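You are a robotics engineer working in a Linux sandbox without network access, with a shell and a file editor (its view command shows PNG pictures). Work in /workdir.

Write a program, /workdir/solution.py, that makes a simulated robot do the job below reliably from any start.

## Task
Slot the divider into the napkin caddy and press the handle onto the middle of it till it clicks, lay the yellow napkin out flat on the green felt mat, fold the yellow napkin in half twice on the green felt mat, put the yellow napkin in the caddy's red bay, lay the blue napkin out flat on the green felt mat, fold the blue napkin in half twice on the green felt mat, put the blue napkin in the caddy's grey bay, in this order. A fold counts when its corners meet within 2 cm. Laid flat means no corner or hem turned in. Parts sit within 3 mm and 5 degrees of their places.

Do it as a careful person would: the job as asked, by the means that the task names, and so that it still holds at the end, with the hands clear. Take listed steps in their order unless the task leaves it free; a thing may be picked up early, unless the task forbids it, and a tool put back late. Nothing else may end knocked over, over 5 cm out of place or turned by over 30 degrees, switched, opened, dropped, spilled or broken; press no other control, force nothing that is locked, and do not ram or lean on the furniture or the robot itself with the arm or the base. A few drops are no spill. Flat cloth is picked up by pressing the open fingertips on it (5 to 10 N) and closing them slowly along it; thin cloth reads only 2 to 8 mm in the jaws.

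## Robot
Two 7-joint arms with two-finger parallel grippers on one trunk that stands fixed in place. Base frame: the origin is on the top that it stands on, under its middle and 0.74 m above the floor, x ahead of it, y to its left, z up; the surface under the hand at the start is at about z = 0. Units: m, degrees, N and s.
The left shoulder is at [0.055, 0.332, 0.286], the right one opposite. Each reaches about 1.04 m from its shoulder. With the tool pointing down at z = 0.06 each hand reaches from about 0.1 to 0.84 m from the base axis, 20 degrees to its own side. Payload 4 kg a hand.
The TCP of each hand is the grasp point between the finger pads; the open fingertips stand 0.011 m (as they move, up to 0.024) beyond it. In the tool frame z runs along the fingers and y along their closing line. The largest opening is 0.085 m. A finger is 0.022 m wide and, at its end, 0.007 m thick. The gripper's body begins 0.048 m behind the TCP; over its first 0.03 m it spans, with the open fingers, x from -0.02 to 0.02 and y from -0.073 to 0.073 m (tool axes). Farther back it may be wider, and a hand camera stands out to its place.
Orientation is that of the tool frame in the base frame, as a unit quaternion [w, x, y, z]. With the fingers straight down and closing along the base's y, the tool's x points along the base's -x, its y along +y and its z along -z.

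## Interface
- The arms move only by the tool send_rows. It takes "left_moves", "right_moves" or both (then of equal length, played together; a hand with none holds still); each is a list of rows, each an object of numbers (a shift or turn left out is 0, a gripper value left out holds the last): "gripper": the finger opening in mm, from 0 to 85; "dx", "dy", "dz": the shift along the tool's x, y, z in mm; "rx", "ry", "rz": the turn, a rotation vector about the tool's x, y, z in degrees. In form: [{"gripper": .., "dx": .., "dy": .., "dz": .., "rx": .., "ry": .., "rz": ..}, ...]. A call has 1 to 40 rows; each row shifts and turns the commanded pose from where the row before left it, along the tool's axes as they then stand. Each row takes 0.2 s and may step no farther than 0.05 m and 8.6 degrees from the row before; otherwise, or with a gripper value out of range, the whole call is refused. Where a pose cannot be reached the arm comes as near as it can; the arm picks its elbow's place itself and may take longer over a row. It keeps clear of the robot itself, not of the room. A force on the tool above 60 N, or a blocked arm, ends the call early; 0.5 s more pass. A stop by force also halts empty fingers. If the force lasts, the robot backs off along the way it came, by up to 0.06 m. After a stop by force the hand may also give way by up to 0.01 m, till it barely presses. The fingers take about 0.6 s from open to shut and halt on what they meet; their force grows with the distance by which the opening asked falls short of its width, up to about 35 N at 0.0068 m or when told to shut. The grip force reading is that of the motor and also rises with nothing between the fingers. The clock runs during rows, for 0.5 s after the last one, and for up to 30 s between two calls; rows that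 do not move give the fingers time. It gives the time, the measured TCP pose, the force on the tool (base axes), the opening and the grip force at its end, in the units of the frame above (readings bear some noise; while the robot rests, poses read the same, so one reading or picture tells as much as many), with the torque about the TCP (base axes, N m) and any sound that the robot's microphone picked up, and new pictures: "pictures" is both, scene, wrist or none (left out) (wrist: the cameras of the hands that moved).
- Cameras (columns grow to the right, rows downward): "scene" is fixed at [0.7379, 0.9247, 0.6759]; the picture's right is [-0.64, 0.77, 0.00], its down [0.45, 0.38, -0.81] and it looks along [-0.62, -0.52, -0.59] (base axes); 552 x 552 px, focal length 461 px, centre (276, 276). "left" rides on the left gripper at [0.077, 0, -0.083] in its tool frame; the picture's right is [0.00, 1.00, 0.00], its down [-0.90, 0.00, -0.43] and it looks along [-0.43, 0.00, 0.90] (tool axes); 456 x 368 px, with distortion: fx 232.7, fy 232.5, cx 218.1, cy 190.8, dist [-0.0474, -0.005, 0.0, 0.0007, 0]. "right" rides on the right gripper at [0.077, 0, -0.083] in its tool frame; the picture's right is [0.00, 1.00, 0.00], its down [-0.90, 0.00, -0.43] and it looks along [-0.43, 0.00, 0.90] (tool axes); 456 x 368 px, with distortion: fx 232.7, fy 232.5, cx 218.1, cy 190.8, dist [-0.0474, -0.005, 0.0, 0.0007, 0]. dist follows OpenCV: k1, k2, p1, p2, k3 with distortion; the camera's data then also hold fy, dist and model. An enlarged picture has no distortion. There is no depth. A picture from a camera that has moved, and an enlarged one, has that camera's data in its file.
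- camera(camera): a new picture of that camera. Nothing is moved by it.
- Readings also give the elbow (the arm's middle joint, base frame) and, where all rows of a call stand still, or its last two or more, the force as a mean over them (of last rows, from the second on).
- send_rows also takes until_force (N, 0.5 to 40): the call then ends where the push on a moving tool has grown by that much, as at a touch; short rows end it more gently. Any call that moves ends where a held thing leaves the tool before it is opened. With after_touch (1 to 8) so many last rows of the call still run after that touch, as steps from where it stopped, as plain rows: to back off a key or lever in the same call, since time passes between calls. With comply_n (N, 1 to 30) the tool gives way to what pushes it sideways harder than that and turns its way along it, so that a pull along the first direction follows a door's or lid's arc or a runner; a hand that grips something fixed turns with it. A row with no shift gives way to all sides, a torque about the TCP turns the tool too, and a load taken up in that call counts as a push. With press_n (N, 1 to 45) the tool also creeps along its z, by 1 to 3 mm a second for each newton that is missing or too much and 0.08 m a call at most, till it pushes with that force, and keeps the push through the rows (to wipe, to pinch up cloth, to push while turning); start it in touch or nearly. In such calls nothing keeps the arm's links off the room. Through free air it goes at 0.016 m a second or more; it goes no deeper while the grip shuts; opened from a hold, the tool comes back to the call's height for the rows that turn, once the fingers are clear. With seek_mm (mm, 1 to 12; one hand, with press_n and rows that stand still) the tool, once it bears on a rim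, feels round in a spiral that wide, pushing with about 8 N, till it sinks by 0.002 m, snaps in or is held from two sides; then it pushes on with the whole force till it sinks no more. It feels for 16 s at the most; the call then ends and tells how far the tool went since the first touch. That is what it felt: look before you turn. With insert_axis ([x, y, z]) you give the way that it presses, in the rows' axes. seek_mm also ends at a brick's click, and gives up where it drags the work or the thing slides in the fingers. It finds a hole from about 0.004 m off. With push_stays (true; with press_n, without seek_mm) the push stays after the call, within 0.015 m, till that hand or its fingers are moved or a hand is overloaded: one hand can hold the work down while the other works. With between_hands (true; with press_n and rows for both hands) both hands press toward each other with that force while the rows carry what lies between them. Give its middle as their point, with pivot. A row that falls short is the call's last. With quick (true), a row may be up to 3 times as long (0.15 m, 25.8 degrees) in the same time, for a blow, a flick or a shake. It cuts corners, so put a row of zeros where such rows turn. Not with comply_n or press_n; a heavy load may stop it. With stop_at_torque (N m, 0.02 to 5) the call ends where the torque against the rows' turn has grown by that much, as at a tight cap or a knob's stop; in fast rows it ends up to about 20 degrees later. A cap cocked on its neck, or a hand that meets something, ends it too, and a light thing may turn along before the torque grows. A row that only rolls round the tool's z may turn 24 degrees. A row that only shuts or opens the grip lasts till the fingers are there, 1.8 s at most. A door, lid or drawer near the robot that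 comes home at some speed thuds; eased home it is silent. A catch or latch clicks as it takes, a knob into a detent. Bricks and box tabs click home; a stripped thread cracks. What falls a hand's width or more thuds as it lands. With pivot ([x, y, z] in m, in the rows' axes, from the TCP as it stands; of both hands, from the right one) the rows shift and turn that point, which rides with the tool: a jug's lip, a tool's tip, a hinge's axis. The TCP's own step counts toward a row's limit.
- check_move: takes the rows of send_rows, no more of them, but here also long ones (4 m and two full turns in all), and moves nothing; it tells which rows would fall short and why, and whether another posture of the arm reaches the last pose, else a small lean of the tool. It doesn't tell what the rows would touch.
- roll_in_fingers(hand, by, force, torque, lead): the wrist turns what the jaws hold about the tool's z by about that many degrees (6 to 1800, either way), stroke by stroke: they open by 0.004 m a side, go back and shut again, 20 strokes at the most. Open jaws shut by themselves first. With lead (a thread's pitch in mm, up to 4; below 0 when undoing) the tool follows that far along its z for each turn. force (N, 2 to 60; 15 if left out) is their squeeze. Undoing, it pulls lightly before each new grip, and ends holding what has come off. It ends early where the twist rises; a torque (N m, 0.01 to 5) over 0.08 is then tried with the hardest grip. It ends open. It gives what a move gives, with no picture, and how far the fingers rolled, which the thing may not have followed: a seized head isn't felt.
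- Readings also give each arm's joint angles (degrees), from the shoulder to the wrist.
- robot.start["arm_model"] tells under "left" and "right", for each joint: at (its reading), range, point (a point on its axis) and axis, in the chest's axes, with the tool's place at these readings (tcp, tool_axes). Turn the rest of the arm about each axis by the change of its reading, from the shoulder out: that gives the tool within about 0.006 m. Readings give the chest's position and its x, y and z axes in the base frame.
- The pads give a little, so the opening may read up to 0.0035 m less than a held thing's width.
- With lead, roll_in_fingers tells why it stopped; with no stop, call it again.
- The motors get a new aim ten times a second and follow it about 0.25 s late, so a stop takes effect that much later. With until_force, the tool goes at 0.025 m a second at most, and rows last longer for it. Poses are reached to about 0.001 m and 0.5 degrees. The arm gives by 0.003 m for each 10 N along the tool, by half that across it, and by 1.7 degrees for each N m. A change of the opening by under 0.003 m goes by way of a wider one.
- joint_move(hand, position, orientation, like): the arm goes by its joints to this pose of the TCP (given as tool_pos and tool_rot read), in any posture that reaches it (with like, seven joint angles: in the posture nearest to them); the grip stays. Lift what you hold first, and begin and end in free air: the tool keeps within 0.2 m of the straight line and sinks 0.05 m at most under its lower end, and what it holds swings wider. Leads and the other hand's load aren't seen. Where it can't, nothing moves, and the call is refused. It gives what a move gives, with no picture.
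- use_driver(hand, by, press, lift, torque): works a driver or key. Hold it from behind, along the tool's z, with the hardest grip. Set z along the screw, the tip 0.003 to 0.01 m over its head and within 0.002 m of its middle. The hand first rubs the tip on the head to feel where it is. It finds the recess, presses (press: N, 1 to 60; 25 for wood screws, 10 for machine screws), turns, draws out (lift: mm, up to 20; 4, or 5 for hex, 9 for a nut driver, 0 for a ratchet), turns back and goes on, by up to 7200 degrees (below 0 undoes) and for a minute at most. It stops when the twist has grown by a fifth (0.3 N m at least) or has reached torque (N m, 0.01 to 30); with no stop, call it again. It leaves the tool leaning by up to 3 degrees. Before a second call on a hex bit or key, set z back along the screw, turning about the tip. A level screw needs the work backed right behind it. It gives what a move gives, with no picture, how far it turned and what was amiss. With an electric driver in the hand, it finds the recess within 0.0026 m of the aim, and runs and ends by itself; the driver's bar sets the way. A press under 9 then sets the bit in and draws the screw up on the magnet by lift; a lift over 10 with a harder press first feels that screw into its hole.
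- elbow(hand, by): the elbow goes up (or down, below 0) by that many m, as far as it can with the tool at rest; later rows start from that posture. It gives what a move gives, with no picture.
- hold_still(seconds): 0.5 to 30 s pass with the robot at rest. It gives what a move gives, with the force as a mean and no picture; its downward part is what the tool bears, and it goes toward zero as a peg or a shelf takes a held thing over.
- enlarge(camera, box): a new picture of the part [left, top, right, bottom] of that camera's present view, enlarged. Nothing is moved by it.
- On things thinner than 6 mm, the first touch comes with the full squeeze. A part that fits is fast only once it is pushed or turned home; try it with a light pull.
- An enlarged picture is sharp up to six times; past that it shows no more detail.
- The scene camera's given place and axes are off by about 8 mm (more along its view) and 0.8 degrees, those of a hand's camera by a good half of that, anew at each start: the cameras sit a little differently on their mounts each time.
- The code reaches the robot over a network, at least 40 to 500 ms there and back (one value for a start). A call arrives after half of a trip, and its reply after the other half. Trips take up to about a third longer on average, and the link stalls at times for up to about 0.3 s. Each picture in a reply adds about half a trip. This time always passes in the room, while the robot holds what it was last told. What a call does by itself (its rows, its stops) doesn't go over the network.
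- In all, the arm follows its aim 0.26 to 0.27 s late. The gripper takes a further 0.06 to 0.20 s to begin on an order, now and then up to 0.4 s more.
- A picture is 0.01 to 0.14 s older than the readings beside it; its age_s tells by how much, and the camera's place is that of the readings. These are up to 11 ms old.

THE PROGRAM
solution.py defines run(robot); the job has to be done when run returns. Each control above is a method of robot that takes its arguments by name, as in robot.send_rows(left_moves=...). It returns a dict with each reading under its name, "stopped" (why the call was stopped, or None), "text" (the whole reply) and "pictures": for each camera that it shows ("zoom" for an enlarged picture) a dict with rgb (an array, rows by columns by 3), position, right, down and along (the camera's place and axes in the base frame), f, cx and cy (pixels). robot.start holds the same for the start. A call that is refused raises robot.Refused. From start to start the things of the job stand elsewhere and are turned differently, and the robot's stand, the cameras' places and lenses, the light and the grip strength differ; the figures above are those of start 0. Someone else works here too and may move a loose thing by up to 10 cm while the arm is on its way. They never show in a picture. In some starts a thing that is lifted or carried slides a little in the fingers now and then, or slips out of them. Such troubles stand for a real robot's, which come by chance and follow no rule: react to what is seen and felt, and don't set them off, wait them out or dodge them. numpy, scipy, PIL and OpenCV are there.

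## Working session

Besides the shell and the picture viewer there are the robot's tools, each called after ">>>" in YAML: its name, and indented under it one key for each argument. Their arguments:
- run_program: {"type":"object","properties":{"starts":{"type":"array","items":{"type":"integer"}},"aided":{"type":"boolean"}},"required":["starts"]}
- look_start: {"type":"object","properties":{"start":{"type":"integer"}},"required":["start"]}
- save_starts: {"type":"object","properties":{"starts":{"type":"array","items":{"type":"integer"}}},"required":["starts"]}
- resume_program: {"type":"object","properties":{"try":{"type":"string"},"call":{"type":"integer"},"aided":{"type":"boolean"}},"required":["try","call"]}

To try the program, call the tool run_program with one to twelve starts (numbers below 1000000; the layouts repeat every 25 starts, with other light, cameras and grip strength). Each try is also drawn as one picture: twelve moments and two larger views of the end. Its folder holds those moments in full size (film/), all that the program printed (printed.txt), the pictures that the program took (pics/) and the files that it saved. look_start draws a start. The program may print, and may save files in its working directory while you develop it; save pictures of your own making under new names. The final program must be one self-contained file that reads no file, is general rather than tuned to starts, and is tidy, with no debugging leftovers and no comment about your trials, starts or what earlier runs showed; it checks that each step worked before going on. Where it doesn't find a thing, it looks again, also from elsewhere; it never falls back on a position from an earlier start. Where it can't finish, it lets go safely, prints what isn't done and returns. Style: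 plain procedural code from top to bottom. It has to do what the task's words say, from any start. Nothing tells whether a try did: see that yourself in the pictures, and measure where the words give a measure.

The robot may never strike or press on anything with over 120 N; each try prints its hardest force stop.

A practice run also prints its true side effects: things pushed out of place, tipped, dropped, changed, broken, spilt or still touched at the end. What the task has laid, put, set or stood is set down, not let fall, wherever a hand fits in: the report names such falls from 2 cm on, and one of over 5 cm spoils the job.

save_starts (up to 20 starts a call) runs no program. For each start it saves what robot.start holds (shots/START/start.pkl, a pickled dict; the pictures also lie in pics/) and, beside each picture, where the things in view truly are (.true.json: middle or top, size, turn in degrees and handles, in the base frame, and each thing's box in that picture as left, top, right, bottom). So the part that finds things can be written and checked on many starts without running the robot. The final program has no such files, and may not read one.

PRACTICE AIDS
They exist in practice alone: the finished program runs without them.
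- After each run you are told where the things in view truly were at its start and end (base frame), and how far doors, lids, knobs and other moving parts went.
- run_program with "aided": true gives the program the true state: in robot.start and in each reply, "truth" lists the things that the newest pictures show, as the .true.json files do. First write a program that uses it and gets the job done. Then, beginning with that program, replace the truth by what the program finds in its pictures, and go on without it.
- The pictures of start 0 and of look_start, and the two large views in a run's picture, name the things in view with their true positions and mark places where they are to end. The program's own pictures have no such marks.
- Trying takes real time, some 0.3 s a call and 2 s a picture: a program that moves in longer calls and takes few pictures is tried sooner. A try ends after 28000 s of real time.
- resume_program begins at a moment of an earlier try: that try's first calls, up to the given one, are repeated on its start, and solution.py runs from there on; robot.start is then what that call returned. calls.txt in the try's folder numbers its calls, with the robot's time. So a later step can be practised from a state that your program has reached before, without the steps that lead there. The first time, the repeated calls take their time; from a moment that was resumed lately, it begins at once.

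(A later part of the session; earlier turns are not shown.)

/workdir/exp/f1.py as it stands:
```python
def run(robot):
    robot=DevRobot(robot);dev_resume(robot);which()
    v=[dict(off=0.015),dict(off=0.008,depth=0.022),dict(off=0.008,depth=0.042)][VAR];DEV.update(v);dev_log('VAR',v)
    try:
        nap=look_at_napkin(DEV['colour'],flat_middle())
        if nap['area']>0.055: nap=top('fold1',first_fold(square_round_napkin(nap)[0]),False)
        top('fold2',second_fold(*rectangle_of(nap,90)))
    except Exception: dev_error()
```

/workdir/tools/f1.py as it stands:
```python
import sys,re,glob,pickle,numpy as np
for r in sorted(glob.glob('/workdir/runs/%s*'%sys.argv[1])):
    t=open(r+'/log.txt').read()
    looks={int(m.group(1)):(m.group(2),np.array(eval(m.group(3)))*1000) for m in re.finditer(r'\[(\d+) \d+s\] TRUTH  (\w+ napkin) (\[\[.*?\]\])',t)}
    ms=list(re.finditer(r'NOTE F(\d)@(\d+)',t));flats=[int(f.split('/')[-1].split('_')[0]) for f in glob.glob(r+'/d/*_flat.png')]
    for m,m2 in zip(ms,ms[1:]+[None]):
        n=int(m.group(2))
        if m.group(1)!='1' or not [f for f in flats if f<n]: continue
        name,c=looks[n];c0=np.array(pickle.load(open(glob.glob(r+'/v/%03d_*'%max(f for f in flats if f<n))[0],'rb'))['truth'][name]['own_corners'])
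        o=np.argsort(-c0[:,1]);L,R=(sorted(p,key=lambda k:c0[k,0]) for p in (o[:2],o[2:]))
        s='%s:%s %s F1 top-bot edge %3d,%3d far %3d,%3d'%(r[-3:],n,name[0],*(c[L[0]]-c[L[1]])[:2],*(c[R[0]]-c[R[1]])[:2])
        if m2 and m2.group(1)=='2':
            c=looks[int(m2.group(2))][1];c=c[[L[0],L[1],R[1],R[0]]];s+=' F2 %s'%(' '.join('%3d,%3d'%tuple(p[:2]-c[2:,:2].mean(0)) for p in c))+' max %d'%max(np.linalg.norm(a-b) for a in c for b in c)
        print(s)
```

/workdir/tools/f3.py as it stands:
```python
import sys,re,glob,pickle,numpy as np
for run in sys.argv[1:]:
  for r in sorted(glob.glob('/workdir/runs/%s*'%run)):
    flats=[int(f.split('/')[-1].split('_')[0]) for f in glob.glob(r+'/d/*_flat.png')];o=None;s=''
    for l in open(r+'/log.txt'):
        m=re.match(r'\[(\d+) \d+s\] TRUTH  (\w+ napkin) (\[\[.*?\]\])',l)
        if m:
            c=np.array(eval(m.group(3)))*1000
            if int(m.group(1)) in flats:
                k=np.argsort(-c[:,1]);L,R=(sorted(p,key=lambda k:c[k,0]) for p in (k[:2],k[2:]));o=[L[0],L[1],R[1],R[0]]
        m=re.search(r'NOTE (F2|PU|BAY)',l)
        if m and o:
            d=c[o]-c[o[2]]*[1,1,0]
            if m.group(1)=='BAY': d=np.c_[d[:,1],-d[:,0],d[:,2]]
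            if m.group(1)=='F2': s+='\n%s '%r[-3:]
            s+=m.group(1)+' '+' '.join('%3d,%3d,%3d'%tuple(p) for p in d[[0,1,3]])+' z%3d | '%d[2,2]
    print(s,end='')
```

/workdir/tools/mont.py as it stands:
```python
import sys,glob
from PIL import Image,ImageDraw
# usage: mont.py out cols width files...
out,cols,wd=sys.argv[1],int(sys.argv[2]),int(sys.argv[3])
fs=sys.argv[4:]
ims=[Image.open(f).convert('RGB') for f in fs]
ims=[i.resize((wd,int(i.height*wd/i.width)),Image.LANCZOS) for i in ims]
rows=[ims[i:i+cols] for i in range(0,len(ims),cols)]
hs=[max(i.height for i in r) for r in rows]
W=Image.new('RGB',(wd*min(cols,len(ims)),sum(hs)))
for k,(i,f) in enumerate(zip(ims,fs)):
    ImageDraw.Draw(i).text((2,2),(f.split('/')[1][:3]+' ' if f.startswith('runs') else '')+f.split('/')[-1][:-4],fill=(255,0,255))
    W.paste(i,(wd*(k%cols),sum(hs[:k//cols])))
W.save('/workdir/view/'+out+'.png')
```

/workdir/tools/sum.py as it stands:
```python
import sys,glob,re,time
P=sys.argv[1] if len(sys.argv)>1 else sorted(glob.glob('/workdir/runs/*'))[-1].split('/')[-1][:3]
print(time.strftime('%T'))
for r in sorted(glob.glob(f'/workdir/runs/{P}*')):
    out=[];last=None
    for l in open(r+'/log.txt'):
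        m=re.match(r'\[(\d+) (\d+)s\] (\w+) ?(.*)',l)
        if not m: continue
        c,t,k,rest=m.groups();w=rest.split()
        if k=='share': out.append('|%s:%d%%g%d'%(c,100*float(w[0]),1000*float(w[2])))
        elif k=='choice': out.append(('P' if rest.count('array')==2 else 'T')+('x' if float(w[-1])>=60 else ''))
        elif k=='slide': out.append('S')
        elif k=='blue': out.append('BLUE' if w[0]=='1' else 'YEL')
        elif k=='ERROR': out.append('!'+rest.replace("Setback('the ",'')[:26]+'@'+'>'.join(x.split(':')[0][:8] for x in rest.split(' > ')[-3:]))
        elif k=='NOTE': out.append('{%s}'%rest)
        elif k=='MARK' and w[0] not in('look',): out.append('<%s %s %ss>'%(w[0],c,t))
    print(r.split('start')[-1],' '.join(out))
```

>>> run_program:
  starts: [900,901,902,903,905,908,910,911,916,921,924,909]
  aided: true

```text
start 900: the program ran to its end; ended at 572 s after 214 calls; force stops 0; side effects: none; picture: runs/074_start900/film.png
truly, at the start (base frame, m): napkin caddy middle [0.174, 0.669, 0.02], turned -87.0 degrees; caddy divider middle [0.259, 0.673, 0.044], turned -87.0 degrees; caddy handle middle [0.084, 0.664, 0.017], turned -77.0 degrees; yellow napkin middle [0.368, 0.111, 0.013], its own corners [[0.335, 0.021, 0.001], [0.419, 0.082, 0.001], [0.322, 0.215, 0.004], [0.301, 0.093, 0.001]], 34% lying open; green felt mat top [0.25, 0.375, 0.003], turned 90.0 degrees; caddy's red bay top [0.083, 0.664, 0.006], turned -87.0 degrees; blue napkin middle [0.113, 0.09, 0.017], its own corners [[0.11, 0.062, 0.001], [0.029, 0.131, 0.016], [0.061, 0.197, 0.007], [0.239, 0.081, 0.001]], 37% lying open; caddy's grey bay top [0.265, 0.674, 0.006], turned -87.0 degrees; teal sock middle [0.27, -0.11, 0.004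], its own corners (two of the hem, then the upper outer ends) [[0.413, -0.142, 0.005], [0.276, -0.044, 0.005], [0.119, -0.122, 0.006], [0.147, -0.172, 0.007]], the middle of its top edge [0.299, -0.114, 0.001], 100% lying open; teal sock middle [0.27, -0.215, 0.004], its own corners (two of the hem, then the upper outer ends) [[0.413, -0.247, 0.005], [0.276, -0.149, 0.005], [0.119, -0.227, 0.006], [0.147, -0.277, 0.007]], the middle of its top edge [0.299, -0.219, 0.001], 100% lying open
truly, at the end (base frame, m): napkin caddy middle [0.174, 0.669, 0.02], turned -87.0 degrees; caddy divider middle [0.259, 0.673, 0.044], turned -87.0 degrees; caddy handle middle [0.265, 0.674, 0.058], turned -77.0 degrees; yellow napkin middle [0.079, 0.661, 0.01], its own corners [[0.016, 0.727, 0.015], [0.018, 0.728, 0.014], [0.022, 0.734, 0.011], [0.013, 0.717, 0.007]], 25% lying open; green felt mat top [0.25, 0.375, 0.003], turned 90.0 degrees; caddy's red bay top [0.083, 0.664, 0.006], turned -87.0 degrees; blue napkin middle [0.113, 0.09, 0.017], its own corners [[0.11, 0.062, 0.001], [0.029, 0.131, 0.016], [0.061, 0.197, 0.007], [0.239, 0.081, 0.001]], 37% lying open; caddy's grey bay top [0.265, 0.674, 0.006], turned -87.0 degrees; teal sock middle [0.27, -0.11, 0.004], its own corners (two of the hem, then the upper outer ends) [[0.413, -0.142, 0.005], [0.276, -0.044, 0.005], [0.119, -0.122, 0.006], [0.147, -0.172, 0.007]], the middle of its top edge [0.299, -0.114, 0.001], 100% lying open; teal sock middle [0.27, -0.215, 0.004], its own corners (two of the hem, then the upper outer ends) [[0.413, -0.247, 0.005], [0.276, -0.149, 0.005], [0.119, -0.227, 0.006], [0.147, -0.277, 0.007]], the middle of its top edge [0.299, -0.219, 0.001], 100% lying open

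start 901: the program ran to its end; ended at 457 s after 163 calls; force stops 0; side effects: none; picture: runs/074_start901/film.png
truly, at the start (base frame, m): napkin caddy middle [0.131, 0.664, 0.02], turned -84.0 degrees; caddy divider middle [0.215, 0.674, 0.044], turned -84.0 degrees; caddy handle middle [0.041, 0.655, 0.017], turned -74.0 degrees; yellow napkin middle [0.398, 0.154, 0.018], its own corners [[0.379, 0.054, 0.001], [0.441, 0.123, 0.001], [0.346, 0.256, 0.007], [0.353, 0.126, 0.001]], 31% lying open; green felt mat top [0.25, 0.375, 0.003], turned 90.0 degrees; caddy's red bay top [0.041, 0.654, 0.006], turned -84.0 degrees; blue napkin middle [0.13, 0.07, 0.017], its own corners [[0.137, 0.017, 0.001], [0.049, 0.093, 0.01], [0.035, 0.152, 0.002], [0.24, 0.125, 0.001]], 39% lying open; caddy's grey bay top [0.221, 0.674, 0.006], turned -84.0 degrees; teal sock middle [0.27, -0.11, 0.004], its own corners (two of the hem, then the upper outer ends) [[0.413, -0.142, 0.005], [0.276, -0.044, 0.005], [0.119, -0.122, 0.006], [0.147, -0.172, 0.007]], the middle of its top edge [0.299, -0.114, 0.001], 100% lying open
truly, at the end (base frame, m): napkin caddy middle [0.131, 0.664, 0.02], turned -84.0 degrees; caddy divider middle [0.215, 0.674, 0.044], turned -84.0 degrees; caddy handle middle [0.221, 0.677, 0.058], turned -74.0 degrees; yellow napkin middle [0.355, 0.376, 0.005], its own corners [[0.213, 0.256, 0.008], [0.473, 0.232, 0.001], [0.493, 0.491, 0.003], [0.236, 0.514, 0.004]], 90% lying open; green felt mat top [0.25, 0.375, 0.003], turned 90.0 degrees; caddy's red bay top [0.041, 0.654, 0.006], turned -84.0 degrees; blue napkin middle [0.13, 0.07, 0.017], its own corners [[0.137, 0.017, 0.001], [0.049, 0.093, 0.01], [0.035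, 0.152, 0.002], [0.24, 0.125, 0.001]], 39% lying open; caddy's grey bay top [0.221, 0.674, 0.006], turned -84.0 degrees; teal sock middle [0.27, -0.11, 0.004], its own corners (two of the hem, then the upper outer ends) [[0.413, -0.142, 0.005], [0.276, -0.044, 0.005], [0.119, -0.122, 0.006], [0.147, -0.172, 0.007]], the middle of its top edge [0.299, -0.114, 0.001], 100% lying open; teal sock middle [0.27, -0.215, 0.004], its own corners (two of the hem, then the upper outer ends) [[0.413, -0.247, 0.005], [0.276, -0.149, 0.005], [0.119, -0.227, 0.006], [0.147, -0.277, 0.007]], the middle of its top edge [0.299, -0.219, 0.001], 100% lying open
Setback: stopped in row 13 (left hand): the held thing left the tool; the commanded pose is now the measured one
Setback: the right hand has no cloth

start 902: the program ran to its end; ended at 413 s after 164 calls; force stops 0; side effects: none; picture: runs/074_start902/film.png
truly, at the start (base frame, m): napkin caddy middle [0.242, 0.663, 0.02], turned 90.0 degrees; caddy divider middle [0.157, 0.663, 0.044], turned 90.0 degrees; caddy handle middle [0.332, 0.664, 0.017], turned 100.0 degrees; yellow napkin middle [0.361, 0.134, 0.015], its own corners [[0.42, 0.04, 0.001], [0.43, 0.131, 0.001], [0.247, 0.202, 0.006], [0.325, 0.079, 0.001]], 31% lying open; green felt mat top [0.25, 0.375, 0.003], turned 90.0 degrees; caddy's red bay top [0.333, 0.664, 0.006], turned 90.0 degrees; blue napkin middle [0.112, 0.113, 0.019], its own corners [[0.101, 0.076, 0.001], [0.017, 0.142, 0.028], [0.082, 0.211, 0.007], [0.158, 0.114, 0.003]], 32% lying open; caddy's grey bay top [0.152, 0.663, 0.006], turned 90.0 degrees; teal sock middle [0.27, -0.11, 0.004], its own corners (two of the hem, then the upper outer ends) [[0.413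, -0.142, 0.005], [0.276, -0.044, 0.005], [0.119, -0.122, 0.006], [0.147, -0.172, 0.007]], the middle of its top edge [0.299, -0.114, 0.001], 100% lying open; teal sock middle [0.27, -0.215, 0.004], its own corners (two of the hem, then the upper outer ends) [[0.413, -0.247, 0.005], [0.276, -0.149, 0.005], [0.119, -0.227, 0.006], [0.147, -0.277, 0.007]], the middle of its top edge [0.299, -0.219, 0.001], 100% lying open
truly, at the end (base frame, m): napkin caddy middle [0.242, 0.663, 0.02], turned 90.0 degrees; caddy divider middle [0.157, 0.663, 0.044], turned 90.0 degrees; caddy handle middle [0.152, 0.667, 0.058], turned 100.0 degrees; yellow napkin middle [0.332, 0.659, 0.01], its own corners [[0.273, 0.732, 0.009], [0.272, 0.721, 0.01], [0.269, 0.721, 0.011], [0.27, 0.72, 0.008]], 26% lying open; green felt mat top [0.25, 0.375, 0.003], turned 90.0 degrees; caddy's red bay top [0.333, 0.664, 0.006], turned 90.0 degrees; blue napkin middle [0.112, 0.113, 0.019], its own corners [[0.101, 0.076, 0.001], [0.017, 0.142, 0.028], [0.082, 0.211, 0.007], [0.158, 0.114, 0.003]], 32% lying open; caddy's grey bay top [0.152, 0.663, 0.006], turned 90.0 degrees; teal sock middle [0.27, -0.11, 0.004], its own corners (two of the hem, then the upper outer ends) [[0.413, -0.142, 0.005], [0.276, -0.044, 0.005], [0.119, -0.122, 0.006], [0.147, -0.172, 0.007]], the middle of its top edge [0.299, -0.114, 0.001], 100% lying open

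start 903: the program ran to its end; ended at 407 s after 161 calls; force stops 0; side effects: none; picture: runs/074_start903/film.png
truly, at the start (base frame, m): napkin caddy middle [0.216, 0.725, 0.02], turned 90.0 degrees; caddy divider middle [0.131, 0.726, 0.044], turned 90.0 degrees; caddy handle middle [0.306, 0.725, 0.017], turned 100.0 degrees; yellow napkin middle [0.381, 0.18, 0.02], its own corners [[0.356, 0.071, 0.001], [0.432, 0.139, 0.002], [0.328, 0.29, 0.006], [0.326, 0.157, 0.001]], 28% lying open; green felt mat top [0.25, 0.425, 0.003], turned 90.0 degrees; caddy's red bay top [0.307, 0.725, 0.006], turned 90.0 degrees; blue napkin middle [0.108, 0.119, 0.017], its own corners [[0.115, 0.084, 0.01], [0.019, 0.133, 0.009], [0.034, 0.212, 0.003], [0.212, 0.145, 0.001]], 37% lying open; caddy's grey bay top [0.126, 0.726, 0.006], turned 90.0 degrees; teal sock middle [0.27, -0.06, 0.004], its own corners (two of the hem, then the upper outer ends) [[0.413, -0.092, 0.005], [0.276, 0.006, 0.005], [0.119, -0.072, 0.006], [0.147, -0.122, 0.007]], the middle of its top edge [0.299, -0.064, 0.001], 100% lying open; teal sock middle [0.27, -0.165, 0.004], its own corners (two of the hem, then the upper outer ends) [[0.413, -0.197, 0.005], [0.276, -0.099, 0.005], [0.119, -0.177, 0.006], [0.147, -0.227, 0.007]], the middle of its top edge [0.299, -0.169, 0.001], 100% lying open
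truly, at the end (base frame, m): napkin caddy middle [0.216, 0.725, 0.02], turned 90.0 degrees; caddy divider middle [0.131, 0.726, 0.044], turned 90.0 degrees; caddy handle middle [0.126, 0.726, 0.058], turned 100.0 degrees; yellow napkin middle [0.305, 0.719, 0.009], its own corners [[0.246, 0.783, 0.007], [0.251, 0.792, 0.007], [0.247, 0.789, 0.012], [0.24, 0.783, 0.014]], 27% lying open; green felt mat top [0.25, 0.425, 0.003], turned 90.0 degrees; caddy's red bay top [0.307, 0.725, 0.006], turned 90.0 degrees; blue napkin middle [0.108, 0.119, 0.017], its own corners [[0.115, 0.084, 0.01], [0.019, 0.133, 0.009], [0.034, 0.212, 0.003], [0.212, 0.145, 0.001]], 37% lying open; caddy's grey bay top [0.126, 0.726, 0.006], turned 90.0 degrees; teal sock middle [0.27, -0.06, 0.004], its own corners (two of the hem, then the upper outer ends) [[0.413, -0.092, 0.005], [0.276, 0.006, 0.005], [0.119, -0.072, 0.006], [0.147, -0.122, 0.007]], the middle of its top edge [0.299, -0.064, 0.001], 100% lying open; teal sock middle [0.27, -0.165, 0.004], its own corners (two of the hem, then the upper outer ends) [[0.413, -0.197, 0.005], [0.276, -0.099, 0.005], [0.119, -0.177, 0.006], [0.147, -0.227, 0.007]], the middle of its top edge [0.299, -0.169, 0.001], 100% lying open

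start 905: the program ran to its end; ended at 391 s after 170 calls; force stops 0; side effects: none; picture: runs/074_start905/film.png
truly, at the start (base frame, m): napkin caddy middle [0.213, 0.721, 0.02], turned 91.0 degrees; caddy divider middle [0.128, 0.719, 0.044], turned 91.0 degrees; caddy handle middle [0.303, 0.722, 0.017], turned 101.0 degrees; yellow napkin middle [0.325, 0.15, 0.016], its own corners [[0.305, 0.053, 0.001], [0.35, 0.122, 0.001], [0.27, 0.259, 0.005], [0.267, 0.125, 0.001]], 30% lying open; green felt mat top [0.2, 0.425, 0.003], turned 90.0 degrees; caddy's red bay top [0.304, 0.722, 0.006], turned 91.0 degrees; blue napkin middle [0.069, 0.118, 0.018], its own corners [[0.088, 0.096, 0.01], [-0.014, 0.076, 0.029], [-0.027, 0.206, 0.001], [0.171, 0.178, 0.001]], 37% lying open; caddy's grey bay top [0.122, 0.719, 0.006], turned 91.0 degrees; teal sock middle [0.22, -0.06, 0.004], its own corners (two of the hem, then the upper outer ends) [[0.363, -0.092, 0.005], [0.226, 0.006, 0.005], [0.069, -0.072, 0.006], [0.097, -0.122, 0.007]], the middle of its top edge [0.249, -0.064, 0.001], 100% lying open; teal sock middle [0.22, -0.165, 0.004], its own corners (two of the hem, then the upper outer ends) [[0.363, -0.197, 0.005], [0.226, -0.099, 0.005], [0.069, -0.177, 0.006], [0.097, -0.227, 0.007]], the middle of its top edge [0.249, -0.169, 0.001], 100% lying open
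truly, at the end (base frame, m): napkin caddy middle [0.213, 0.721, 0.02], turned 91.0 degrees; caddy divider middle [0.128, 0.719, 0.044], turned 91.0 degrees; caddy handle middle [0.124, 0.718, 0.058], turned 101.0 degrees; yellow napkin middle [0.3, 0.716, 0.01], its own corners [[0.237, 0.786, 0.007], [0.245, 0.784, 0.008], [0.237, 0.781, 0.008], [0.237, 0.771, 0.007]], 27% lying open; green felt mat top [0.2, 0.425, 0.003], turned 90.0 degrees; caddy's red bay top [0.304, 0.722, 0.006], turned 91.0 degrees; blue napkin middle [0.069, 0.118, 0.018], its own corners [[0.088, 0.096, 0.01], [-0.014, 0.076, 0.029], [-0.027, 0.206, 0.001], [0.171, 0.178, 0.001]], 37% lying open; caddy's grey bay top [0.122, 0.719, 0.006], turned 91.0 degrees; teal sock middle [0.22, -0.06, 0.004], its own corners (two of the hem, then the upper outer ends) [[0.363, -0.092, 0.005], [0.226, 0.006, 0.005], [0.069, -0.072, 0.006], [0.097, -0.122, 0.007]], the middle of its top edge [0.249, -0.064, 0.001], 100% lying open; teal sock middle [0.22, -0.165, 0.004], its own corners (two of the hem, then the upper outer ends) [[0.363, -0.197, 0.005], [0.226, -0.099, 0.005], [0.069, -0.177, 0.006], [0.097, -0.227, 0.007]], the middle of its top edge [0.249, -0.169, 0.001], 100% lying open

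start 908: the program ran to its end; ended at 461 s after 188 calls; force stops 0; side effects: none; picture: runs/074_start908/film.png
truly, at the start (base frame, m): napkin caddy middle [0.253, 0.674, 0.02], turned 91.0 degrees; caddy divider middle [0.168, 0.672, 0.044], turned 91.0 degrees; caddy handle middle [0.343, 0.676, 0.017], turned 101.0 degrees; yellow napkin middle [0.348, 0.108, 0.014], its own corners [[0.34, 0.005, 0.001], [0.413, 0.085, 0.001], [0.273, 0.205, 0.011], [0.293, 0.067, 0.001]], 35% lying open; green felt mat top [0.25, 0.375, 0.003], turned 90.0 degrees; caddy's red bay top [0.344, 0.676, 0.006], turned 91.0 degrees; blue napkin middle [0.126, 0.089, 0.016], its own corners [[0.138, 0.056, 0.001], [0.039, 0.107, 0.007], [0.041, 0.185, 0.016], [0.238, 0.124, 0.001]], 38% lying open; caddy's grey bay top [0.162, 0.672, 0.006], turned 91.0 degrees; teal sock middle [0.27, -0.11, 0.004], its own corners (two of the hem, then the upper outer ends) [[0.413, -0.142, 0.005], [0.276, -0.044, 0.005], [0.119, -0.122, 0.006], [0.147, -0.172, 0.007]], the middle of its top edge [0.299, -0.114, 0.001], 100% lying open; teal sock middle [0.27, -0.215, 0.004], its own corners (two of the hem, then the upper outer ends) [[0.413, -0.247, 0.005], [0.276, -0.149, 0.005], [0.119, -0.227, 0.006], [0.147, -0.277, 0.007]], the middle of its top edge [0.299, -0.219, 0.001], 100% lying open
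truly, at the end (base frame, m): napkin caddy middle [0.253, 0.674, 0.02], turned 91.0 degrees; caddy divider middle [0.168, 0.672, 0.044], turned 91.0 degrees; caddy handle middle [0.162, 0.672, 0.058], turned 101.0 degrees; yellow napkin middle [0.344, 0.672, 0.011], its own corners [[0.296, 0.747, 0.011], [0.288, 0.746, 0.007], [0.272, 0.727, 0.007], [0.304, 0.749, 0.007]], 28% lying open; green felt mat top [0.25, 0.375, 0.003], turned 90.0 degrees; caddy's red bay top [0.344, 0.676, 0.006], turned 91.0 degrees; blue napkin middle [0.126, 0.09, 0.016], its own corners [[0.139, 0.056, 0.001], [0.039, 0.107, 0.007], [0.041, 0.185, 0.016], [0.244, 0.131, 0.001]], 38% lying open; caddy's grey bay top [0.162, 0.672, 0.006], turned 91.0 degrees; teal sock middle [0.27, -0.11, 0.004], its own corners (two of the hem, then the upper outer ends) [[0.413, -0.142, 0.005], [0.276, -0.044, 0.005], [0.119, -0.122, 0.006], [0.147, -0.172, 0.007]], the middle of its top edge [0.299, -0.114, 0.001], 100% lying open; teal sock middle [0.27, -0.215, 0.004], its own corners (two of the hem, then the upper outer ends) [[0.413, -0.247, 0.005], [0.276, -0.149, 0.005], [0.119, -0.227, 0.006], [0.147, -0.277, 0.007]], the middle of its top edge [0.299, -0.219, 0.001], 100% lying open

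start 910: the program ran to its end; ended at 459 s after 163 calls; force stops 0; side effects: none; picture: runs/074_start910/film.png
truly, at the start (base frame, m): napkin caddy middle [0.098, 0.705, 0.02], turned 87.0 degrees; caddy divider middle [0.014, 0.709, 0.044], turned 87.0 degrees; caddy handle middle [0.188, 0.7, 0.017], turned 97.0 degrees; yellow napkin middle [0.37, 0.168, 0.017], its own corners [[0.353, 0.068, 0.001], [0.415, 0.13, 0.001], [0.318, 0.276, 0.007], [0.304, 0.157, 0.001]], 30% lying open; green felt mat top [0.2, 0.425, 0.003], turned 90.0 degrees; caddy's red bay top [0.189, 0.7, 0.006], turned 87.0 degrees; blue napkin middle [0.054, 0.138, 0.017], its own corners [[0.043, 0.101, 0.004], [-0.028, 0.18, 0.005], [0.016, 0.257, 0.004], [0.159, 0.144, 0.001]], 35% lying open; caddy's grey bay top [0.008, 0.71, 0.006], turned 87.0 degrees; teal sock middle [0.22, -0.06, 0.004], its own corners (two of the hem, then the upper outer ends) [[0.363, -0.092, 0.005], [0.226, 0.006, 0.005], [0.069, -0.072, 0.006], [0.097, -0.122, 0.007]], the middle of its top edge [0.249, -0.064, 0.001], 100% lying open; teal sock middle [0.22, -0.165, 0.004], its own corners (two of the hem, then the upper outer ends) [[0.363, -0.197, 0.005], [0.226, -0.099, 0.005], [0.069, -0.177, 0.006], [0.097, -0.227, 0.007]], the middle of its top edge [0.249, -0.169, 0.001], 100% lying open
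truly, at the end (base frame, m): napkin caddy middle [0.098, 0.705, 0.02], turned 87.0 degrees; caddy divider middle [0.014, 0.709, 0.044], turned 87.0 degrees; caddy handle middle [0.007, 0.712, 0.058], turned 97.0 degrees; yellow napkin middle [0.289, 0.389, 0.004], its own corners [[0.152, 0.25, 0.005], [0.424, 0.254, 0.001], [0.425, 0.529, 0.001], [0.154, 0.519, 0.004]], 100% lying open; green felt mat top [0.2, 0.425, 0.003], turned 90.0 degrees; caddy's red bay top [0.189, 0.7, 0.006], turned 87.0 degrees; blue napkin middle [0.054, 0.138, 0.017], its own corners [[0.043, 0.101, 0.004], [-0.028, 0.18, 0.005], [0.016, 0.257, 0.004], [0.159, 0.144, 0.001]], 35% lying open; teal sock middle [0.22, -0.06, 0.004], its own corners (two of the hem, then the upper outer ends) [[0.363, -0.092, 0.005], [0.226, 0.006, 0.005], [0.069, -0.072, 0.006], [0.097, -0.122, 0.007]], the middle of its top edge [0.249, -0.064, 0.001], 100% lying open; teal sock middle [0.22, -0.165, 0.004], its own corners (two of the hem, then the upper outer ends) [[0.363, -0.197, 0.005], [0.226, -0.099, 0.005], [0.069, -0.177, 0.006], [0.097, -0.227, 0.007]], the middle of its top edge [0.249, -0.169, 0.001], 100% lying open
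Setback: the right hand has no cloth

start 911: the program ran to its end; ended at 484 s after 208 calls; force stops 0; side effects: none; picture: runs/074_start911/film.png
truly, at the start (base frame, m): napkin caddy middle [0.173, 0.718, 0.02], turned 89.0 degrees; caddy divider middle [0.088, 0.719, 0.044], turned 89.0 degrees; caddy handle middle [0.263, 0.717, 0.017], turned 99.0 degrees; yellow napkin middle [0.334, 0.181, 0.016], its own corners [[0.375, 0.086, 0.001], [0.403, 0.187, 0.001], [0.222, 0.253, 0.007], [0.315, 0.1, 0.001]], 32% lying open; green felt mat top [0.2, 0.425, 0.003], turned 90.0 degrees; caddy's red bay top [0.264, 0.717, 0.006], turned 89.0 degrees; blue napkin middle [0.049, 0.144, 0.017], its own corners [[0.051, 0.111, 0.003], [-0.05, 0.148, 0.029], [0.002, 0.274, 0.001], [0.162, 0.17, 0.001]], 39% lying open; caddy's grey bay top [0.082, 0.719, 0.006], turned 89.0 degrees; teal sock middle [0.22, -0.06, 0.004], its own corners (two of the hem, then the upper outer ends) [[0.363, -0.092, 0.005], [0.226, 0.006, 0.005], [0.069, -0.072, 0.006], [0.097, -0.122, 0.007]], the middle of its top edge [0.249, -0.064, 0.001], 100% lying open; teal sock middle [0.22, -0.165, 0.004], its own corners (two of the hem, then the upper outer ends) [[0.363, -0.197, 0.005], [0.226, -0.099, 0.005], [0.069, -0.177, 0.006], [0.097, -0.227, 0.007]], the middle of its top edge [0.249, -0.169, 0.001], 100% lying open
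truly, at the end (base frame, m): napkin caddy middle [0.173, 0.718, 0.02], turned 89.0 degrees; caddy divider middle [0.088, 0.719, 0.044], turned 89.0 degrees; caddy handle middle [0.082, 0.719, 0.058], turned 99.0 degrees; yellow napkin middle [0.217, 0.379, 0.006], its own corners [[0.099, 0.545, 0.004], [0.305, 0.376, 0.004], [0.267, 0.193, 0.001], [0.349, 0.454, 0.004]], 61% lying open; green felt mat top [0.2, 0.425, 0.003], turned 90.0 degrees; caddy's red bay top [0.264, 0.717, 0.006], turned 89.0 degrees; blue napkin middle [0.049, 0.144, 0.017], its own corners [[0.051, 0.111, 0.003], [-0.05, 0.148, 0.029], [0.002, 0.274, 0.001], [0.162, 0.17, 0.001]], 39% lying open; caddy's grey bay top [0.082, 0.719, 0.006], turned 89.0 degrees; teal sock middle [0.22, -0.06, 0.004], its own corners (two of the hem, then the upper outer ends) [[0.363, -0.092, 0.005], [0.226, 0.006, 0.005], [0.069, -0.072, 0.006], [0.097, -0.122, 0.007]], the middle of its top edge [0.249, -0.064, 0.001], 100% lying open; teal sock middle [0.22, -0.165, 0.004], its own corners (two of the hem, then the upper outer ends) [[0.363, -0.197, 0.005], [0.226, -0.099, 0.005], [0.069, -0.177, 0.006], [0.097, -0.227, 0.007]], the middle of its top edge [0.249, -0.169, 0.001], 100% lying open
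Setback: that part of the napkin is out of reach

start 916: the program ran to its end; ended at 457 s after 164 calls; force stops 0; side effects: none; picture: runs/074_start916/film.png
truly, at the start (base frame, m): napkin caddy middle [0.214, 0.732, 0.02], turned 92.0 degrees; caddy divider middle [0.129, 0.728, 0.044], turned 92.0 degrees; caddy handle middle [0.304, 0.735, 0.017], turned 102.0 degrees; yellow napkin middle [0.355, 0.188, 0.02], its own corners [[0.348, 0.092, 0.001], [0.389, 0.167, 0.001], [0.298, 0.295, 0.006], [0.302, 0.163, 0.001]], 28% lying open; green felt mat top [0.2, 0.425, 0.003], turned 90.0 degrees; caddy's red bay top [0.304, 0.735, 0.006], turned 92.0 degrees; blue napkin middle [0.05, 0.134, 0.016], its own corners [[0.041, 0.103, 0.006], [-0.016, 0.195, 0.001], [0.003, 0.248, 0.001], [0.139, 0.153, 0.001]], 36% lying open; caddy's grey bay top [0.123, 0.728, 0.006], turned 92.0 degrees; teal sock middle [0.22, -0.06, 0.004], its own corners (two of the hem, then the upper outer ends) [[0.363, -0.092, 0.005], [0.226, 0.006, 0.005], [0.069, -0.072, 0.006], [0.097, -0.122, 0.007]], the middle of its top edge [0.249, -0.064, 0.001], 100% lying open; teal sock middle [0.22, -0.165, 0.004], its own corners (two of the hem, then the upper outer ends) [[0.363, -0.197, 0.005], [0.226, -0.099, 0.005], [0.069, -0.177, 0.006], [0.097, -0.227, 0.007]], the middle of its top edge [0.249, -0.169, 0.001], 100% lying open
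truly, at the end (base frame, m): napkin caddy middle [0.214, 0.732, 0.02], turned 92.0 degrees; caddy divider middle [0.129, 0.728, 0.044], turned 92.0 degrees; caddy handle middle [0.123, 0.727, 0.058], turned 102.0 degrees; yellow napkin middle [0.305, 0.372, 0.003], its own corners [[0.436, 0.513, -0.014], [0.438, 0.238, -0.013], [0.168, 0.235, 0.001], [0.172, 0.505, 0.012]], 98% lying open; green felt mat top [0.2, 0.425, 0.003], turned 90.0 degrees; caddy's red bay top [0.304, 0.735, 0.006], turned 92.0 degrees; blue napkin middle [0.05, 0.134, 0.016], its own corners [[0.041, 0.103, 0.006], [-0.016, 0.195, 0.001], [0.003, 0.248, 0.001], [0.139, 0.153, 0.001]], 36% lying open; teal sock middle [0.22, -0.06, 0.004], its own corners (two of the hem, then the upper outer ends) [[0.363, -0.092, 0.005], [0.226, 0.006, 0.005], [0.069, -0.072, 0.006], [0.097, -0.122, 0.007]], the middle of its top edge [0.249, -0.064, 0.001], 100% lying open; teal sock middle [0.22, -0.165, 0.004], its own corners (two of the hem, then the upper outer ends) [[0.363, -0.197, 0.005], [0.226, -0.099, 0.005], [0.069, -0.177, 0.006], [0.097, -0.227, 0.007]], the middle of its top edge [0.249, -0.169, 0.001], 100% lying open
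Setback: the right hand has no cloth

start 921: the program ran to its end; ended at 407 s after 164 calls; force stops 0; side effects: none; picture: runs/074_start921/film.png
truly, at the start (base frame, m): napkin caddy middle [0.238, 0.724, 0.02], turned 91.0 degrees; caddy divider middle [0.153, 0.722, 0.044], turned 91.0 degrees; caddy handle middle [0.328, 0.725, 0.017], turned 101.0 degrees; yellow napkin middle [0.391, 0.218, 0.02], its own corners [[0.366, 0.123, 0.001], [0.416, 0.196, 0.001], [0.331, 0.312, 0.006], [0.36, 0.178, 0.001]], 26% lying open; green felt mat top [0.25, 0.425, 0.003], turned 90.0 degrees; caddy's red bay top [0.328, 0.725, 0.006], turned 91.0 degrees; blue napkin middle [0.153, 0.113, 0.017], its own corners [[0.162, 0.085, 0.004], [0.069, 0.114, 0.029], [0.079, 0.203, 0.001], [0.251, 0.147, 0.001]], 33% lying open; caddy's grey bay top [0.147, 0.722, 0.006], turned 91.0 degrees; teal sock middle [0.27, -0.06, 0.004], its own corners (two of the hem, then the upper outer ends) [[0.413, -0.092, 0.005], [0.276, 0.006, 0.005], [0.119, -0.072, 0.006], [0.147, -0.122, 0.007]], the middle of its top edge [0.299, -0.064, 0.001], 100% lying open; teal sock middle [0.27, -0.165, 0.004], its own corners (two of the hem, then the upper outer ends) [[0.413, -0.197, 0.005], [0.276, -0.099, 0.005], [0.119, -0.177, 0.006], [0.147, -0.227, 0.007]], the middle of its top edge [0.299, -0.169, 0.001], 100% lying open
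truly, at the end (base frame, m): napkin caddy middle [0.238, 0.724, 0.02], turned 91.0 degrees; caddy divider middle [0.153, 0.722, 0.044], turned 91.0 degrees; caddy handle middle [0.15, 0.722, 0.058], turned 101.0 degrees; yellow napkin middle [0.327, 0.717, 0.01], its own corners [[0.278, 0.793, 0.007], [0.264, 0.77, 0.007], [0.264, 0.787, 0.007], [0.264, 0.784, 0.007]], 26% lying open; green felt mat top [0.25, 0.425, 0.003], turned 90.0 degrees; caddy's red bay top [0.328, 0.725, 0.006], turned 91.0 degrees; blue napkin middle [0.153, 0.113, 0.017], its own corners [[0.162, 0.085, 0.004], [0.069, 0.114, 0.029], [0.079, 0.203, 0.001], [0.251, 0.147, 0.001]], 33% lying open; caddy's grey bay top [0.147, 0.722, 0.006], turned 91.0 degrees; teal sock middle [0.27, -0.06, 0.004], its own corners (two of the hem, then the upper outer ends) [[0.413, -0.092, 0.005], [0.276, 0.006, 0.005], [0.119, -0.072, 0.006], [0.147, -0.122, 0.007]], the middle of its top edge [0.299, -0.064, 0.001], 100% lying open; teal sock middle [0.27, -0.165, 0.004], its own corners (two of the hem, then the upper outer ends) [[0.413, -0.197, 0.005], [0.276, -0.099, 0.005], [0.119, -0.177, 0.006], [0.147, -0.227, 0.007]], the middle of its top edge [0.299, -0.169, 0.001], 100% lying open

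start 924: the program ran to its end; ended at 459 s after 168 calls; force stops 0; side effects: none; picture: runs/074_start924/film.png
truly, at the start (base frame, m): napkin caddy middle [0.184, 0.725, 0.02], turned 92.0 degrees; caddy divider middle [0.099, 0.722, 0.044], turned 92.0 degrees; caddy handle middle [0.274, 0.729, 0.017], turned 102.0 degrees; yellow napkin middle [0.353, 0.138, 0.016], its own corners [[0.362, 0.034, 0.001], [0.398, 0.113, 0.001], [0.277, 0.231, 0.004], [0.298, 0.099, 0.001]], 31% lying open; green felt mat top [0.2, 0.425, 0.003], turned 90.0 degrees; caddy's red bay top [0.275, 0.729, 0.006], turned 92.0 degrees; blue napkin middle [0.112, 0.118, 0.015], its own corners [[0.125, 0.068, 0.001], [0.023, 0.146, 0.007], [0.039, 0.229, 0.001], [0.211, 0.126, 0.001]], 42% lying open; caddy's grey bay top [0.093, 0.722, 0.006], turned 92.0 degrees; teal sock middle [0.22, -0.06, 0.004], its own corners (two of the hem, then the upper outer ends) [[0.363, -0.092, 0.005], [0.226, 0.006, 0.005], [0.069, -0.072, 0.006], [0.097, -0.122, 0.007]], the middle of its top edge [0.249, -0.064, 0.001], 100% lying open; teal sock middle [0.22, -0.165, 0.004], its own corners (two of the hem, then the upper outer ends) [[0.363, -0.197, 0.005], [0.226, -0.099, 0.005], [0.069, -0.177, 0.006], [0.097, -0.227, 0.007]], the middle of its top edge [0.249, -0.169, 0.001], 100% lying open
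truly, at the end (base frame, m): napkin caddy middle [0.184, 0.725, 0.02], turned 92.0 degrees; caddy divider middle [0.099, 0.722, 0.044], turned 92.0 degrees; caddy handle middle [0.093, 0.723, 0.058], turned 102.0 degrees; yellow napkin middle [0.271, 0.72, 0.009], its own corners [[0.207, 0.784, 0.017], [0.207, 0.781, 0.007], [0.209, 0.787, 0.007], [0.215, 0.785, 0.017]], 26% lying open; green felt mat top [0.2, 0.425, 0.003], turned 90.0 degrees; caddy's red bay top [0.275, 0.729, 0.006], turned 92.0 degrees; blue napkin middle [0.112, 0.118, 0.015], its own corners [[0.125, 0.068, 0.001], [0.023, 0.146, 0.007], [0.039, 0.229, 0.001], [0.211, 0.126, 0.001]], 42% lying open; caddy's grey bay top [0.093, 0.722, 0.006], turned 92.0 degrees; teal sock middle [0.22, -0.06, 0.004], its own corners (two of the hem, then the upper outer ends) [[0.363, -0.092, 0.005], [0.226, 0.006, 0.005], [0.069, -0.072, 0.006], [0.097, -0.122, 0.007]], the middle of its top edge [0.249, -0.064, 0.001], 100% lying open; teal sock middle [0.22, -0.165, 0.004], its own corners (two of the hem, then the upper outer ends) [[0.363, -0.197, 0.005], [0.226, -0.099, 0.005], [0.069, -0.177, 0.006], [0.097, -0.227, 0.007]], the middle of its top edge [0.249, -0.169, 0.001], 100% lying open
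Setback: the table's edge is not in sight

start 909: the program ran to its end; ended at 442 s after 175 calls; force stops 0; side effects: none; picture: runs/074_start909/film.png
truly, at the start (base frame, m): napkin caddy middle [0.144, 0.731, 0.02], turned 91.0 degrees; caddy divider middle [0.059, 0.729, 0.044], turned 91.0 degrees; caddy handle middle [0.234, 0.733, 0.017], turned 101.0 degrees; yellow napkin middle [0.332, 0.2, 0.017], its own corners [[0.347, 0.098, 0.001], [0.402, 0.176, 0.001], [0.246, 0.298, 0.006], [0.27, 0.15, 0.001]], 28% lying open; green felt mat top [0.2, 0.425, 0.003], turned 90.0 degrees; caddy's red bay top [0.235, 0.733, 0.006], turned 91.0 degrees; blue napkin middle [0.082, 0.12, 0.016], its own corners [[0.096, 0.099, 0.004], [-0.004, 0.131, 0.008], [0.003, 0.216, 0.001], [0.193, 0.161, 0.001]], 37% lying open; caddy's grey bay top [0.054, 0.729, 0.006], turned 91.0 degrees; teal sock middle [0.22, -0.06, 0.004], its own corners (two of the hem, then the upper outer ends) [[0.363, -0.092, 0.005], [0.226, 0.006, 0.005], [0.069, -0.072, 0.006], [0.097, -0.122, 0.007]], the middle of its top edge [0.249, -0.064, 0.001], 100% lying open; teal sock middle [0.22, -0.165, 0.004], its own corners (two of the hem, then the upper outer ends) [[0.363, -0.197, 0.005], [0.226, -0.099, 0.005], [0.069, -0.177, 0.006], [0.097, -0.227, 0.007]], the middle of its top edge [0.249, -0.169, 0.001], 100% lying open
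truly, at the end (base frame, m): napkin caddy middle [0.144, 0.731, 0.02], turned 91.0 degrees; caddy divider middle [0.059, 0.729, 0.044], turned 91.0 degrees; caddy handle middle [0.052, 0.73, 0.058], turned 101.0 degrees; yellow napkin middle [0.212, 0.376, 0.007], its own corners [[0.138, 0.547, 0.004], [0.296, 0.383, 0.01], [0.229, 0.184, 0.001], [0.344, 0.42, 0.009]], 53% lying open; green felt mat top [0.2, 0.425, 0.003], turned 90.0 degrees; caddy's red bay top [0.235, 0.733, 0.006], turned 91.0 degrees; blue napkin middle [0.082, 0.12, 0.016], its own corners [[0.096, 0.099, 0.004], [-0.004, 0.131, 0.008], [0.003, 0.216, 0.001], [0.193, 0.161, 0.001]], 37% lying open; caddy's grey bay top [0.054, 0.729, 0.006], turned 91.0 degrees; teal sock middle [0.22, -0.06, 0.004], its own corners (two of the hem, then the upper outer ends) [[0.363, -0.092, 0.005], [0.226, 0.006, 0.005], [0.069, -0.072, 0.006], [0.097, -0.122, 0.007]], the middle of its top edge [0.249, -0.064, 0.001], 100% lying open; teal sock middle [0.22, -0.165, 0.004], its own corners (two of the hem, then the upper outer ends) [[0.363, -0.197, 0.005], [0.226, -0.099, 0.005], [0.069, -0.177, 0.006], [0.097, -0.227, 0.007]], the middle of its top edge [0.249, -0.169, 0.001], 100% lying open
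```

```bash
cd /workdir; python3 tools/sum.py 074 | sed 's/|[0-9]*:/|/g; s/!TimeoutError.*//; s/{W [^}]*}//g; s/{ov [^}]*}//g' | cut -c1-600; python3 tools/f1.py 074 | cut -c1-50; python3 tools/f3.py 074
```

```text
03:14:25
900 |31%g178 T |29%g197 T |32%g170 P |40%g130 T |53%g155 P |54%g169 T |43%g166 P |53%g181 P |91%g38 S |95%g11 S |97%g6 S |98%g4 {F1@166 9 10} {rect 271 134 g3} {depth 25}  {end 8 2 133} {F2@180 18} {rect 142 135 g3 b13}  {end -2 -5 135} {PU 21 ov 30 29 32 12} {end 7 -7 134}  {H 30 0.003} <hang 200 545s> {L 37} {BAY 19} {rect 139 137 g2 b13} 
901 |29%g189 T |45%g169 P |52%g138 T !Setback('stopped in row 13@trail>move>play |29%g185 T {again 0.0001} |47%g128 P !right hand has no cloth') @<lambda>>spread_b>check_ho |15%g235 T |33%g182 P {again 0.0013} |36%g210 T |41%g192 P |50%g181 P 
902 |27%g188 T |33%g209 P |49%g173 P |84%g60 S |96%g13 S |96%g10 S |97%g7 S |98%g8 {F1@116 6 8} {rect 275 133 g5} {depth 21}  {end 17 -2 134} {F2@130 18} {rect 140 134 g5 b6}  {end -14 -2 131} {PU 14 ov 31 21 23 18} {end -3 -2 130}  {H 19 0.0034} <hang 150 390s> {L 16} {BAY 12} {rect 136 134 g3 b7} 
903 |24%g222 T {again 0.0} |42%g135 P |52%g164 Px P |89%g21 S |96%g9 S |97%g8 S |98%g6 {F1@112 5 6} {rect 271 135 g2} {depth 23}  {end 8 1 133} {F2@127 12} {rect 138 137 g4 b10}  {end 6 2 135} {PU 18 ov 14 18 21 18} {end -3 2 135}  {H 28 0.0031} <hang 147 382s> {L 28} {BAY 15} {rect 137 138 g3 b10} 
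905 |27%g188 T |39%g126 P |57%g159 P |89%g27 S |96%g13 S |96%g10 S |97%g7 S |98%g6 S |99%g6 {F1@122 8 9} {rect 276 133 g3} {depth 24}  {end -2 4 134} {F2@136 12} {rect 139 135 g6 b5}  {end -14 0 132} {PU 13 ov 26 25 24 15} {end -3 0 132}  {H 20 0.0029} <hang 156 368s> {L 16} {BAY 15} {rect 135 135 g3 b4} 
908 |31%g180 T |30%g184 P |69%g135 P |50%g173 T {again 0.0006} |50%g123 P {again 0.001} |53%g181 P |94%g14 S |97%g5 {F1@140 3 13} {rect 270 128 g10} {depth 25}  {end 9 -4 145} {F2@154 27} {rect 142 137 g8 b11}  {end -6 -9 144} {PU 34 ov 32 31 18 27} {end 6 -9 144}  {H 38 0.0029} <hang 174 442s> {L 38} {BAY 38} {rect 142 138 g8 b13} 
909 |25%g190 P |34%g213 T |47%g146 P {again 0.0} |50%g187 P |92%g29 S |97%g11 S |97%g10 S |97%g6 S |98%g4 {F1@138 32 76} {rect 275 154 g9} |56%g129 P |54%g134 T |40%g171 P 
910 |28%g189 T |44%g132 P |50%g171 P |51%g175 P !right hand has no cloth') @<lambda>>spread_b>check_ho |25%g205 T |26%g184 T |39%g192 P |52%g164 P |89%g29 S |97%g10 S |97%g11 S |97%g9 S 
911 |29%g198 P |35%g183 T {again 0.0012} |45%g177 P |75%g64 S |87%g49 S |88%g43 S !Setback('that part of the @flatten_>stroke_o>slide |88%g43 S |96%g10 S |99%g5 {F1@125 4 12} {rect 274 138 g4} {depth 24}  {end 1 0 132} {F2@140 25} {rect 139 143 g6 b12}  {end -1 7 138} {PU 30 ov 15 30 28 23} {end 4 6 143}  {H 33 0.003} <hang 160 365s> {L 26} {BAY 27} {rect 143 137 g10 b14} {F2@183 273} {rect 120 254 g28 b31} {rect 120 254 g28} |38%g187 T |45%g181 P 
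916 |26%g213 T |41%g133 P |55%g169 P {again 0.0} !right hand has no cloth') @<lambda>>spread_b>check_ho |25%g215 T |35%g182 T |31%g186 T |34%g221 P |39%g160 P |83%g39 S |96%g8 S |96%g10 S 
921 |24%g213 T |28%g224 P |52%g167 P |91%g20 S |97%g7 S |96%g11 S |97%g7 S |98%g5 {F1@116 8 10} {rect 273 132 g5} {depth 23}  {end 15 5 135} {F2@130 27} {rect 136 135 g6 b3}  {end 5 -3 134} {PU 27 ov 31 8 28 23} {end 4 -3 135}  {H 27 0.0033} <hang 150 382s> {L 27} {BAY 26} {rect 134 133 g3 b3} 
924 !Setback("the table's edge @<lambda>>survey>table_fr |29%g210 T |45%g185 P |72%g75 P |91%g19 S |98%g5 S |100%g3 {F1@120 4 8} {rect 277 137 g3} {depth 25}  {end 7 2 132} {F2@134 13} {rect 143 139 g4 b13}  {end -15 -2 134} {PU 13 ov 22 17 23 24} {end -5 -3 134}  {H 15 0.0025} <hang 154 429s> {L 20} {BAY 13} {rect 140 138 g2 b12} 
900:166 y F1 top-bot edge   4,  9 far   8,  1 F2  
902:116 y F1 top-bot edge   5,  3 far   8,  0 F2  
903:112 y F1 top-bot edge   3,  3 far   5, -2 F2  
905:122 y F1 top-bot edge   3,  8 far   8,  1 F2  
908:140 y F1 top-bot edge  -1, 13 far  -3,  1 F2  
909:138 y F1 top-bot edge  -7, 74 far -23, 23
911:125 y F1 top-bot edge   1, 12 far   2,  2 F2  
921:116 y F1 top-bot edge   8,  0 far  10,  4 F2  
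924:120 y F1 top-bot edge   3,  8 far   4,  1 F2  

900 F2  -7,  7, 10  -6,  2,  9 -17,  7,  4 z  7 | PU  -2,  7, -4  -3,  3, -5 -20,  8,-12 z-15 | BAY  -7,  6, 15  -6,  4, 14 -17,  9,  7 z 11 | 
902 F2 -11,  5, 17 -11, -1, 15 -18,  1, 13 z 12 | PU  -8,  5,  0 -10,  1, -1 -13,  2, -2 z -8 | BAY -11,  4, 11 -11,  1, 10 -12,  3,  8 z  9 | 
903 F2  -8,  7, 11  -4,  2,  8  -8,  2,  4 z  4 | PU   0,  8,  2   3,  2, -3  -4,  2, -9 z-15 | BAY  -9, 11, 14  -3,  4, 12  -9,  5,  7 z  7 | 
905 F2  -4,  1,  5  -2, -8,  5 -11,  1,  4 z  4 | PU  -2,  2, -3  -1, -7, -3 -11,  2, -1 z -4 | BAY  -5,  0,  8  -2, -8,  8 -15,  0,  7 z  7 | 
908 F2  -1, 15,  4  -3,  5, 10 -12, 25,  4 z  4 | PU   4, 17,-15   5,  6, -9  -9, 31, -7 z-20 | BAY  -3, 16,  7  -2,  8, 11 -22, 32,  7 z  7 | 
911 F2 -12, 22,  6  -8,  8, 11 -13, 16,  4 z 10 | PU  -7, 24, -1  -2,  9, -6 -15, 16,-13 z-19 | BAY -17, 21,  8  -5,  8, 14 -18, 15,  7 z 13 | 
911 F2 -17,262,  2   2,186,  4   7,-10,  4 z  4 | 
921 F2  -6, 13,  4 -11, 12,  4 -25, 12,  4 z  4 | PU  -3, 13, -2  -8, 12, -1 -23, 13,  0 z -9 | BAY  -6, 14,  7  -9, 14,  7 -23, 14,  7 z  7 | 
924 F2  -2,  2, 13   0, -8, 14  -5, -1,  4 z  4 | PU  -1,  2,  5   1, -7,  5  -6,  0, -4 z -5 | BAY  -3,  2, 17  -2, -6, 17  -6,  2,  7 z  7 | 
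```

```bash
cd /workdir; for r in 071_start600 072_start701 073_start806; do echo == $r; grep -A22 "^def second_fold" runs/$r/solution.py | grep "end, front\|hang = \|lift_from\|arc = \[(-"| cut -c1-200; done; python3 tools/f3.py 071 | cut -c1-50; F=""; for s in 908 911 921 900; do F="$F $(ls runs/074_start$s/d/*_fold1.png | head -1) $(ls runs/074_start$s/d/*_strip.png | head -1) $(ls runs/074_start$s/d/*_half.png | head -1) $(ls runs/074_start$s/d/*_fold2.png | head -1)"; done; python3 tools/mont.py a 4 330 $F
```

```text
== 071_start600
    end, front = np.array([STATE["mat"][0][0] + 0.172, middle[1]]), STATE["front"]
    hang = SIDE - depth
    lift_from_edge(middle[1], [(front + 0.02, 0.06, 45), (end[0] + 0.04, 0.16, 20), (end[0] + 0.036, hang + 0.012, 0)])
    arc = [(-0.036, hang, 0, 0), (0.024, hang - 0.012, 5, 0), (0.074, hang - 0.03, 12, 0), (0.164, hang - 0.118, 25, 0)]
== 072_start701
    end, front = np.array([STATE["mat"][0][0] + 0.172, middle[1]]), STATE["front"]
    hang = SIDE - depth
    lift_from_edge(middle[1], [(front + 0.02, 0.06, 45), (end[0] + 0.04, 0.16, 20), (end[0] + 0.036, hang + 0.012, 0)])
    arc = [(-0.036, hang, 0, 0), (0.024, hang - 0.012, 5, 0), (0.074, hang - 0.03, 12, 0), (0.164, hang - 0.118, 25, 0)]
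== 073_start806
    end, front = np.array([STATE["mat"][0][0] + 0.163, middle[1]]), STATE["front"]
    hang = SIDE - depth
    lift_from_edge(middle[1], [(front + 0.02, 0.06, 45), (end[0] + 0.04, 0.16, 20), (end[0] + 0.036, hang + 0.012, 0)])
    arc = [(-0.036, hang, 0, 0), (0.024, hang - 0.012, 5, 0), (0.074, hang - 0.03, 12, 0), (0.164, hang - 0.118, 25, 0)]

600 F2 -11,  3,  5   1,  0,  6  -5,  6,  4 z  5 | 
600 F2   3,161,  4  27,150,  4  -7,-50,  4 z  4 | 
603 F2 -13, 18,  4  -1,  5,  9 -20, 19,  4 z  4 | 
603 F2  47,202,  4 109, 69,  4  18, 90,  4 z  4 | 
603 F2 -26, -8,  6 -10,-27,  6 -19, 31,  9 z  7 | 
603 F2 -17, -5,  6   3,-27,  6  -7, -1,  4 z 10 | 
604 F2  -7,  2,  7  -6,-21,  7  -7,  4,  6 z  7 | 
605 F2  -4, -2,  7   0, -5,  7  -9,  1,  6 z  6 | 
605 F2  39,207, 12  20, 68,  4 -14, 69,  8 z  4 | 
609 F2  -1, 11, 16  -7,  4, 11 -16, 17,  9 z 11 | 
609 F2  29,264,  3  60,132,  4 -35, 17,  4 z  4 | 
609 F2  -4, 12, 14   2, -5, 10 -16, 27,  8 z  5 | 
613 F2  -7,  5, 11  -5, -7,  7 -11,  2,  6 z  6 | 
613 F2  15,241,  8  70, 65,  4 -40, 90,  5 z 25 | 
618 F2  -4,  1, 15   0,-11,  6 -10,  1,  4 z  4 | 
619 F2   3, -2,  9  -5,  1, 11 -12,  1,  4 z  4 | 
624 F2  -4,-21,  9  -3,-13, 11 -25, 10,  4 z  4 | 
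624 F2  -5,-29,  7   0,-39, 13  -1,  1,  4 z  4 | 
```

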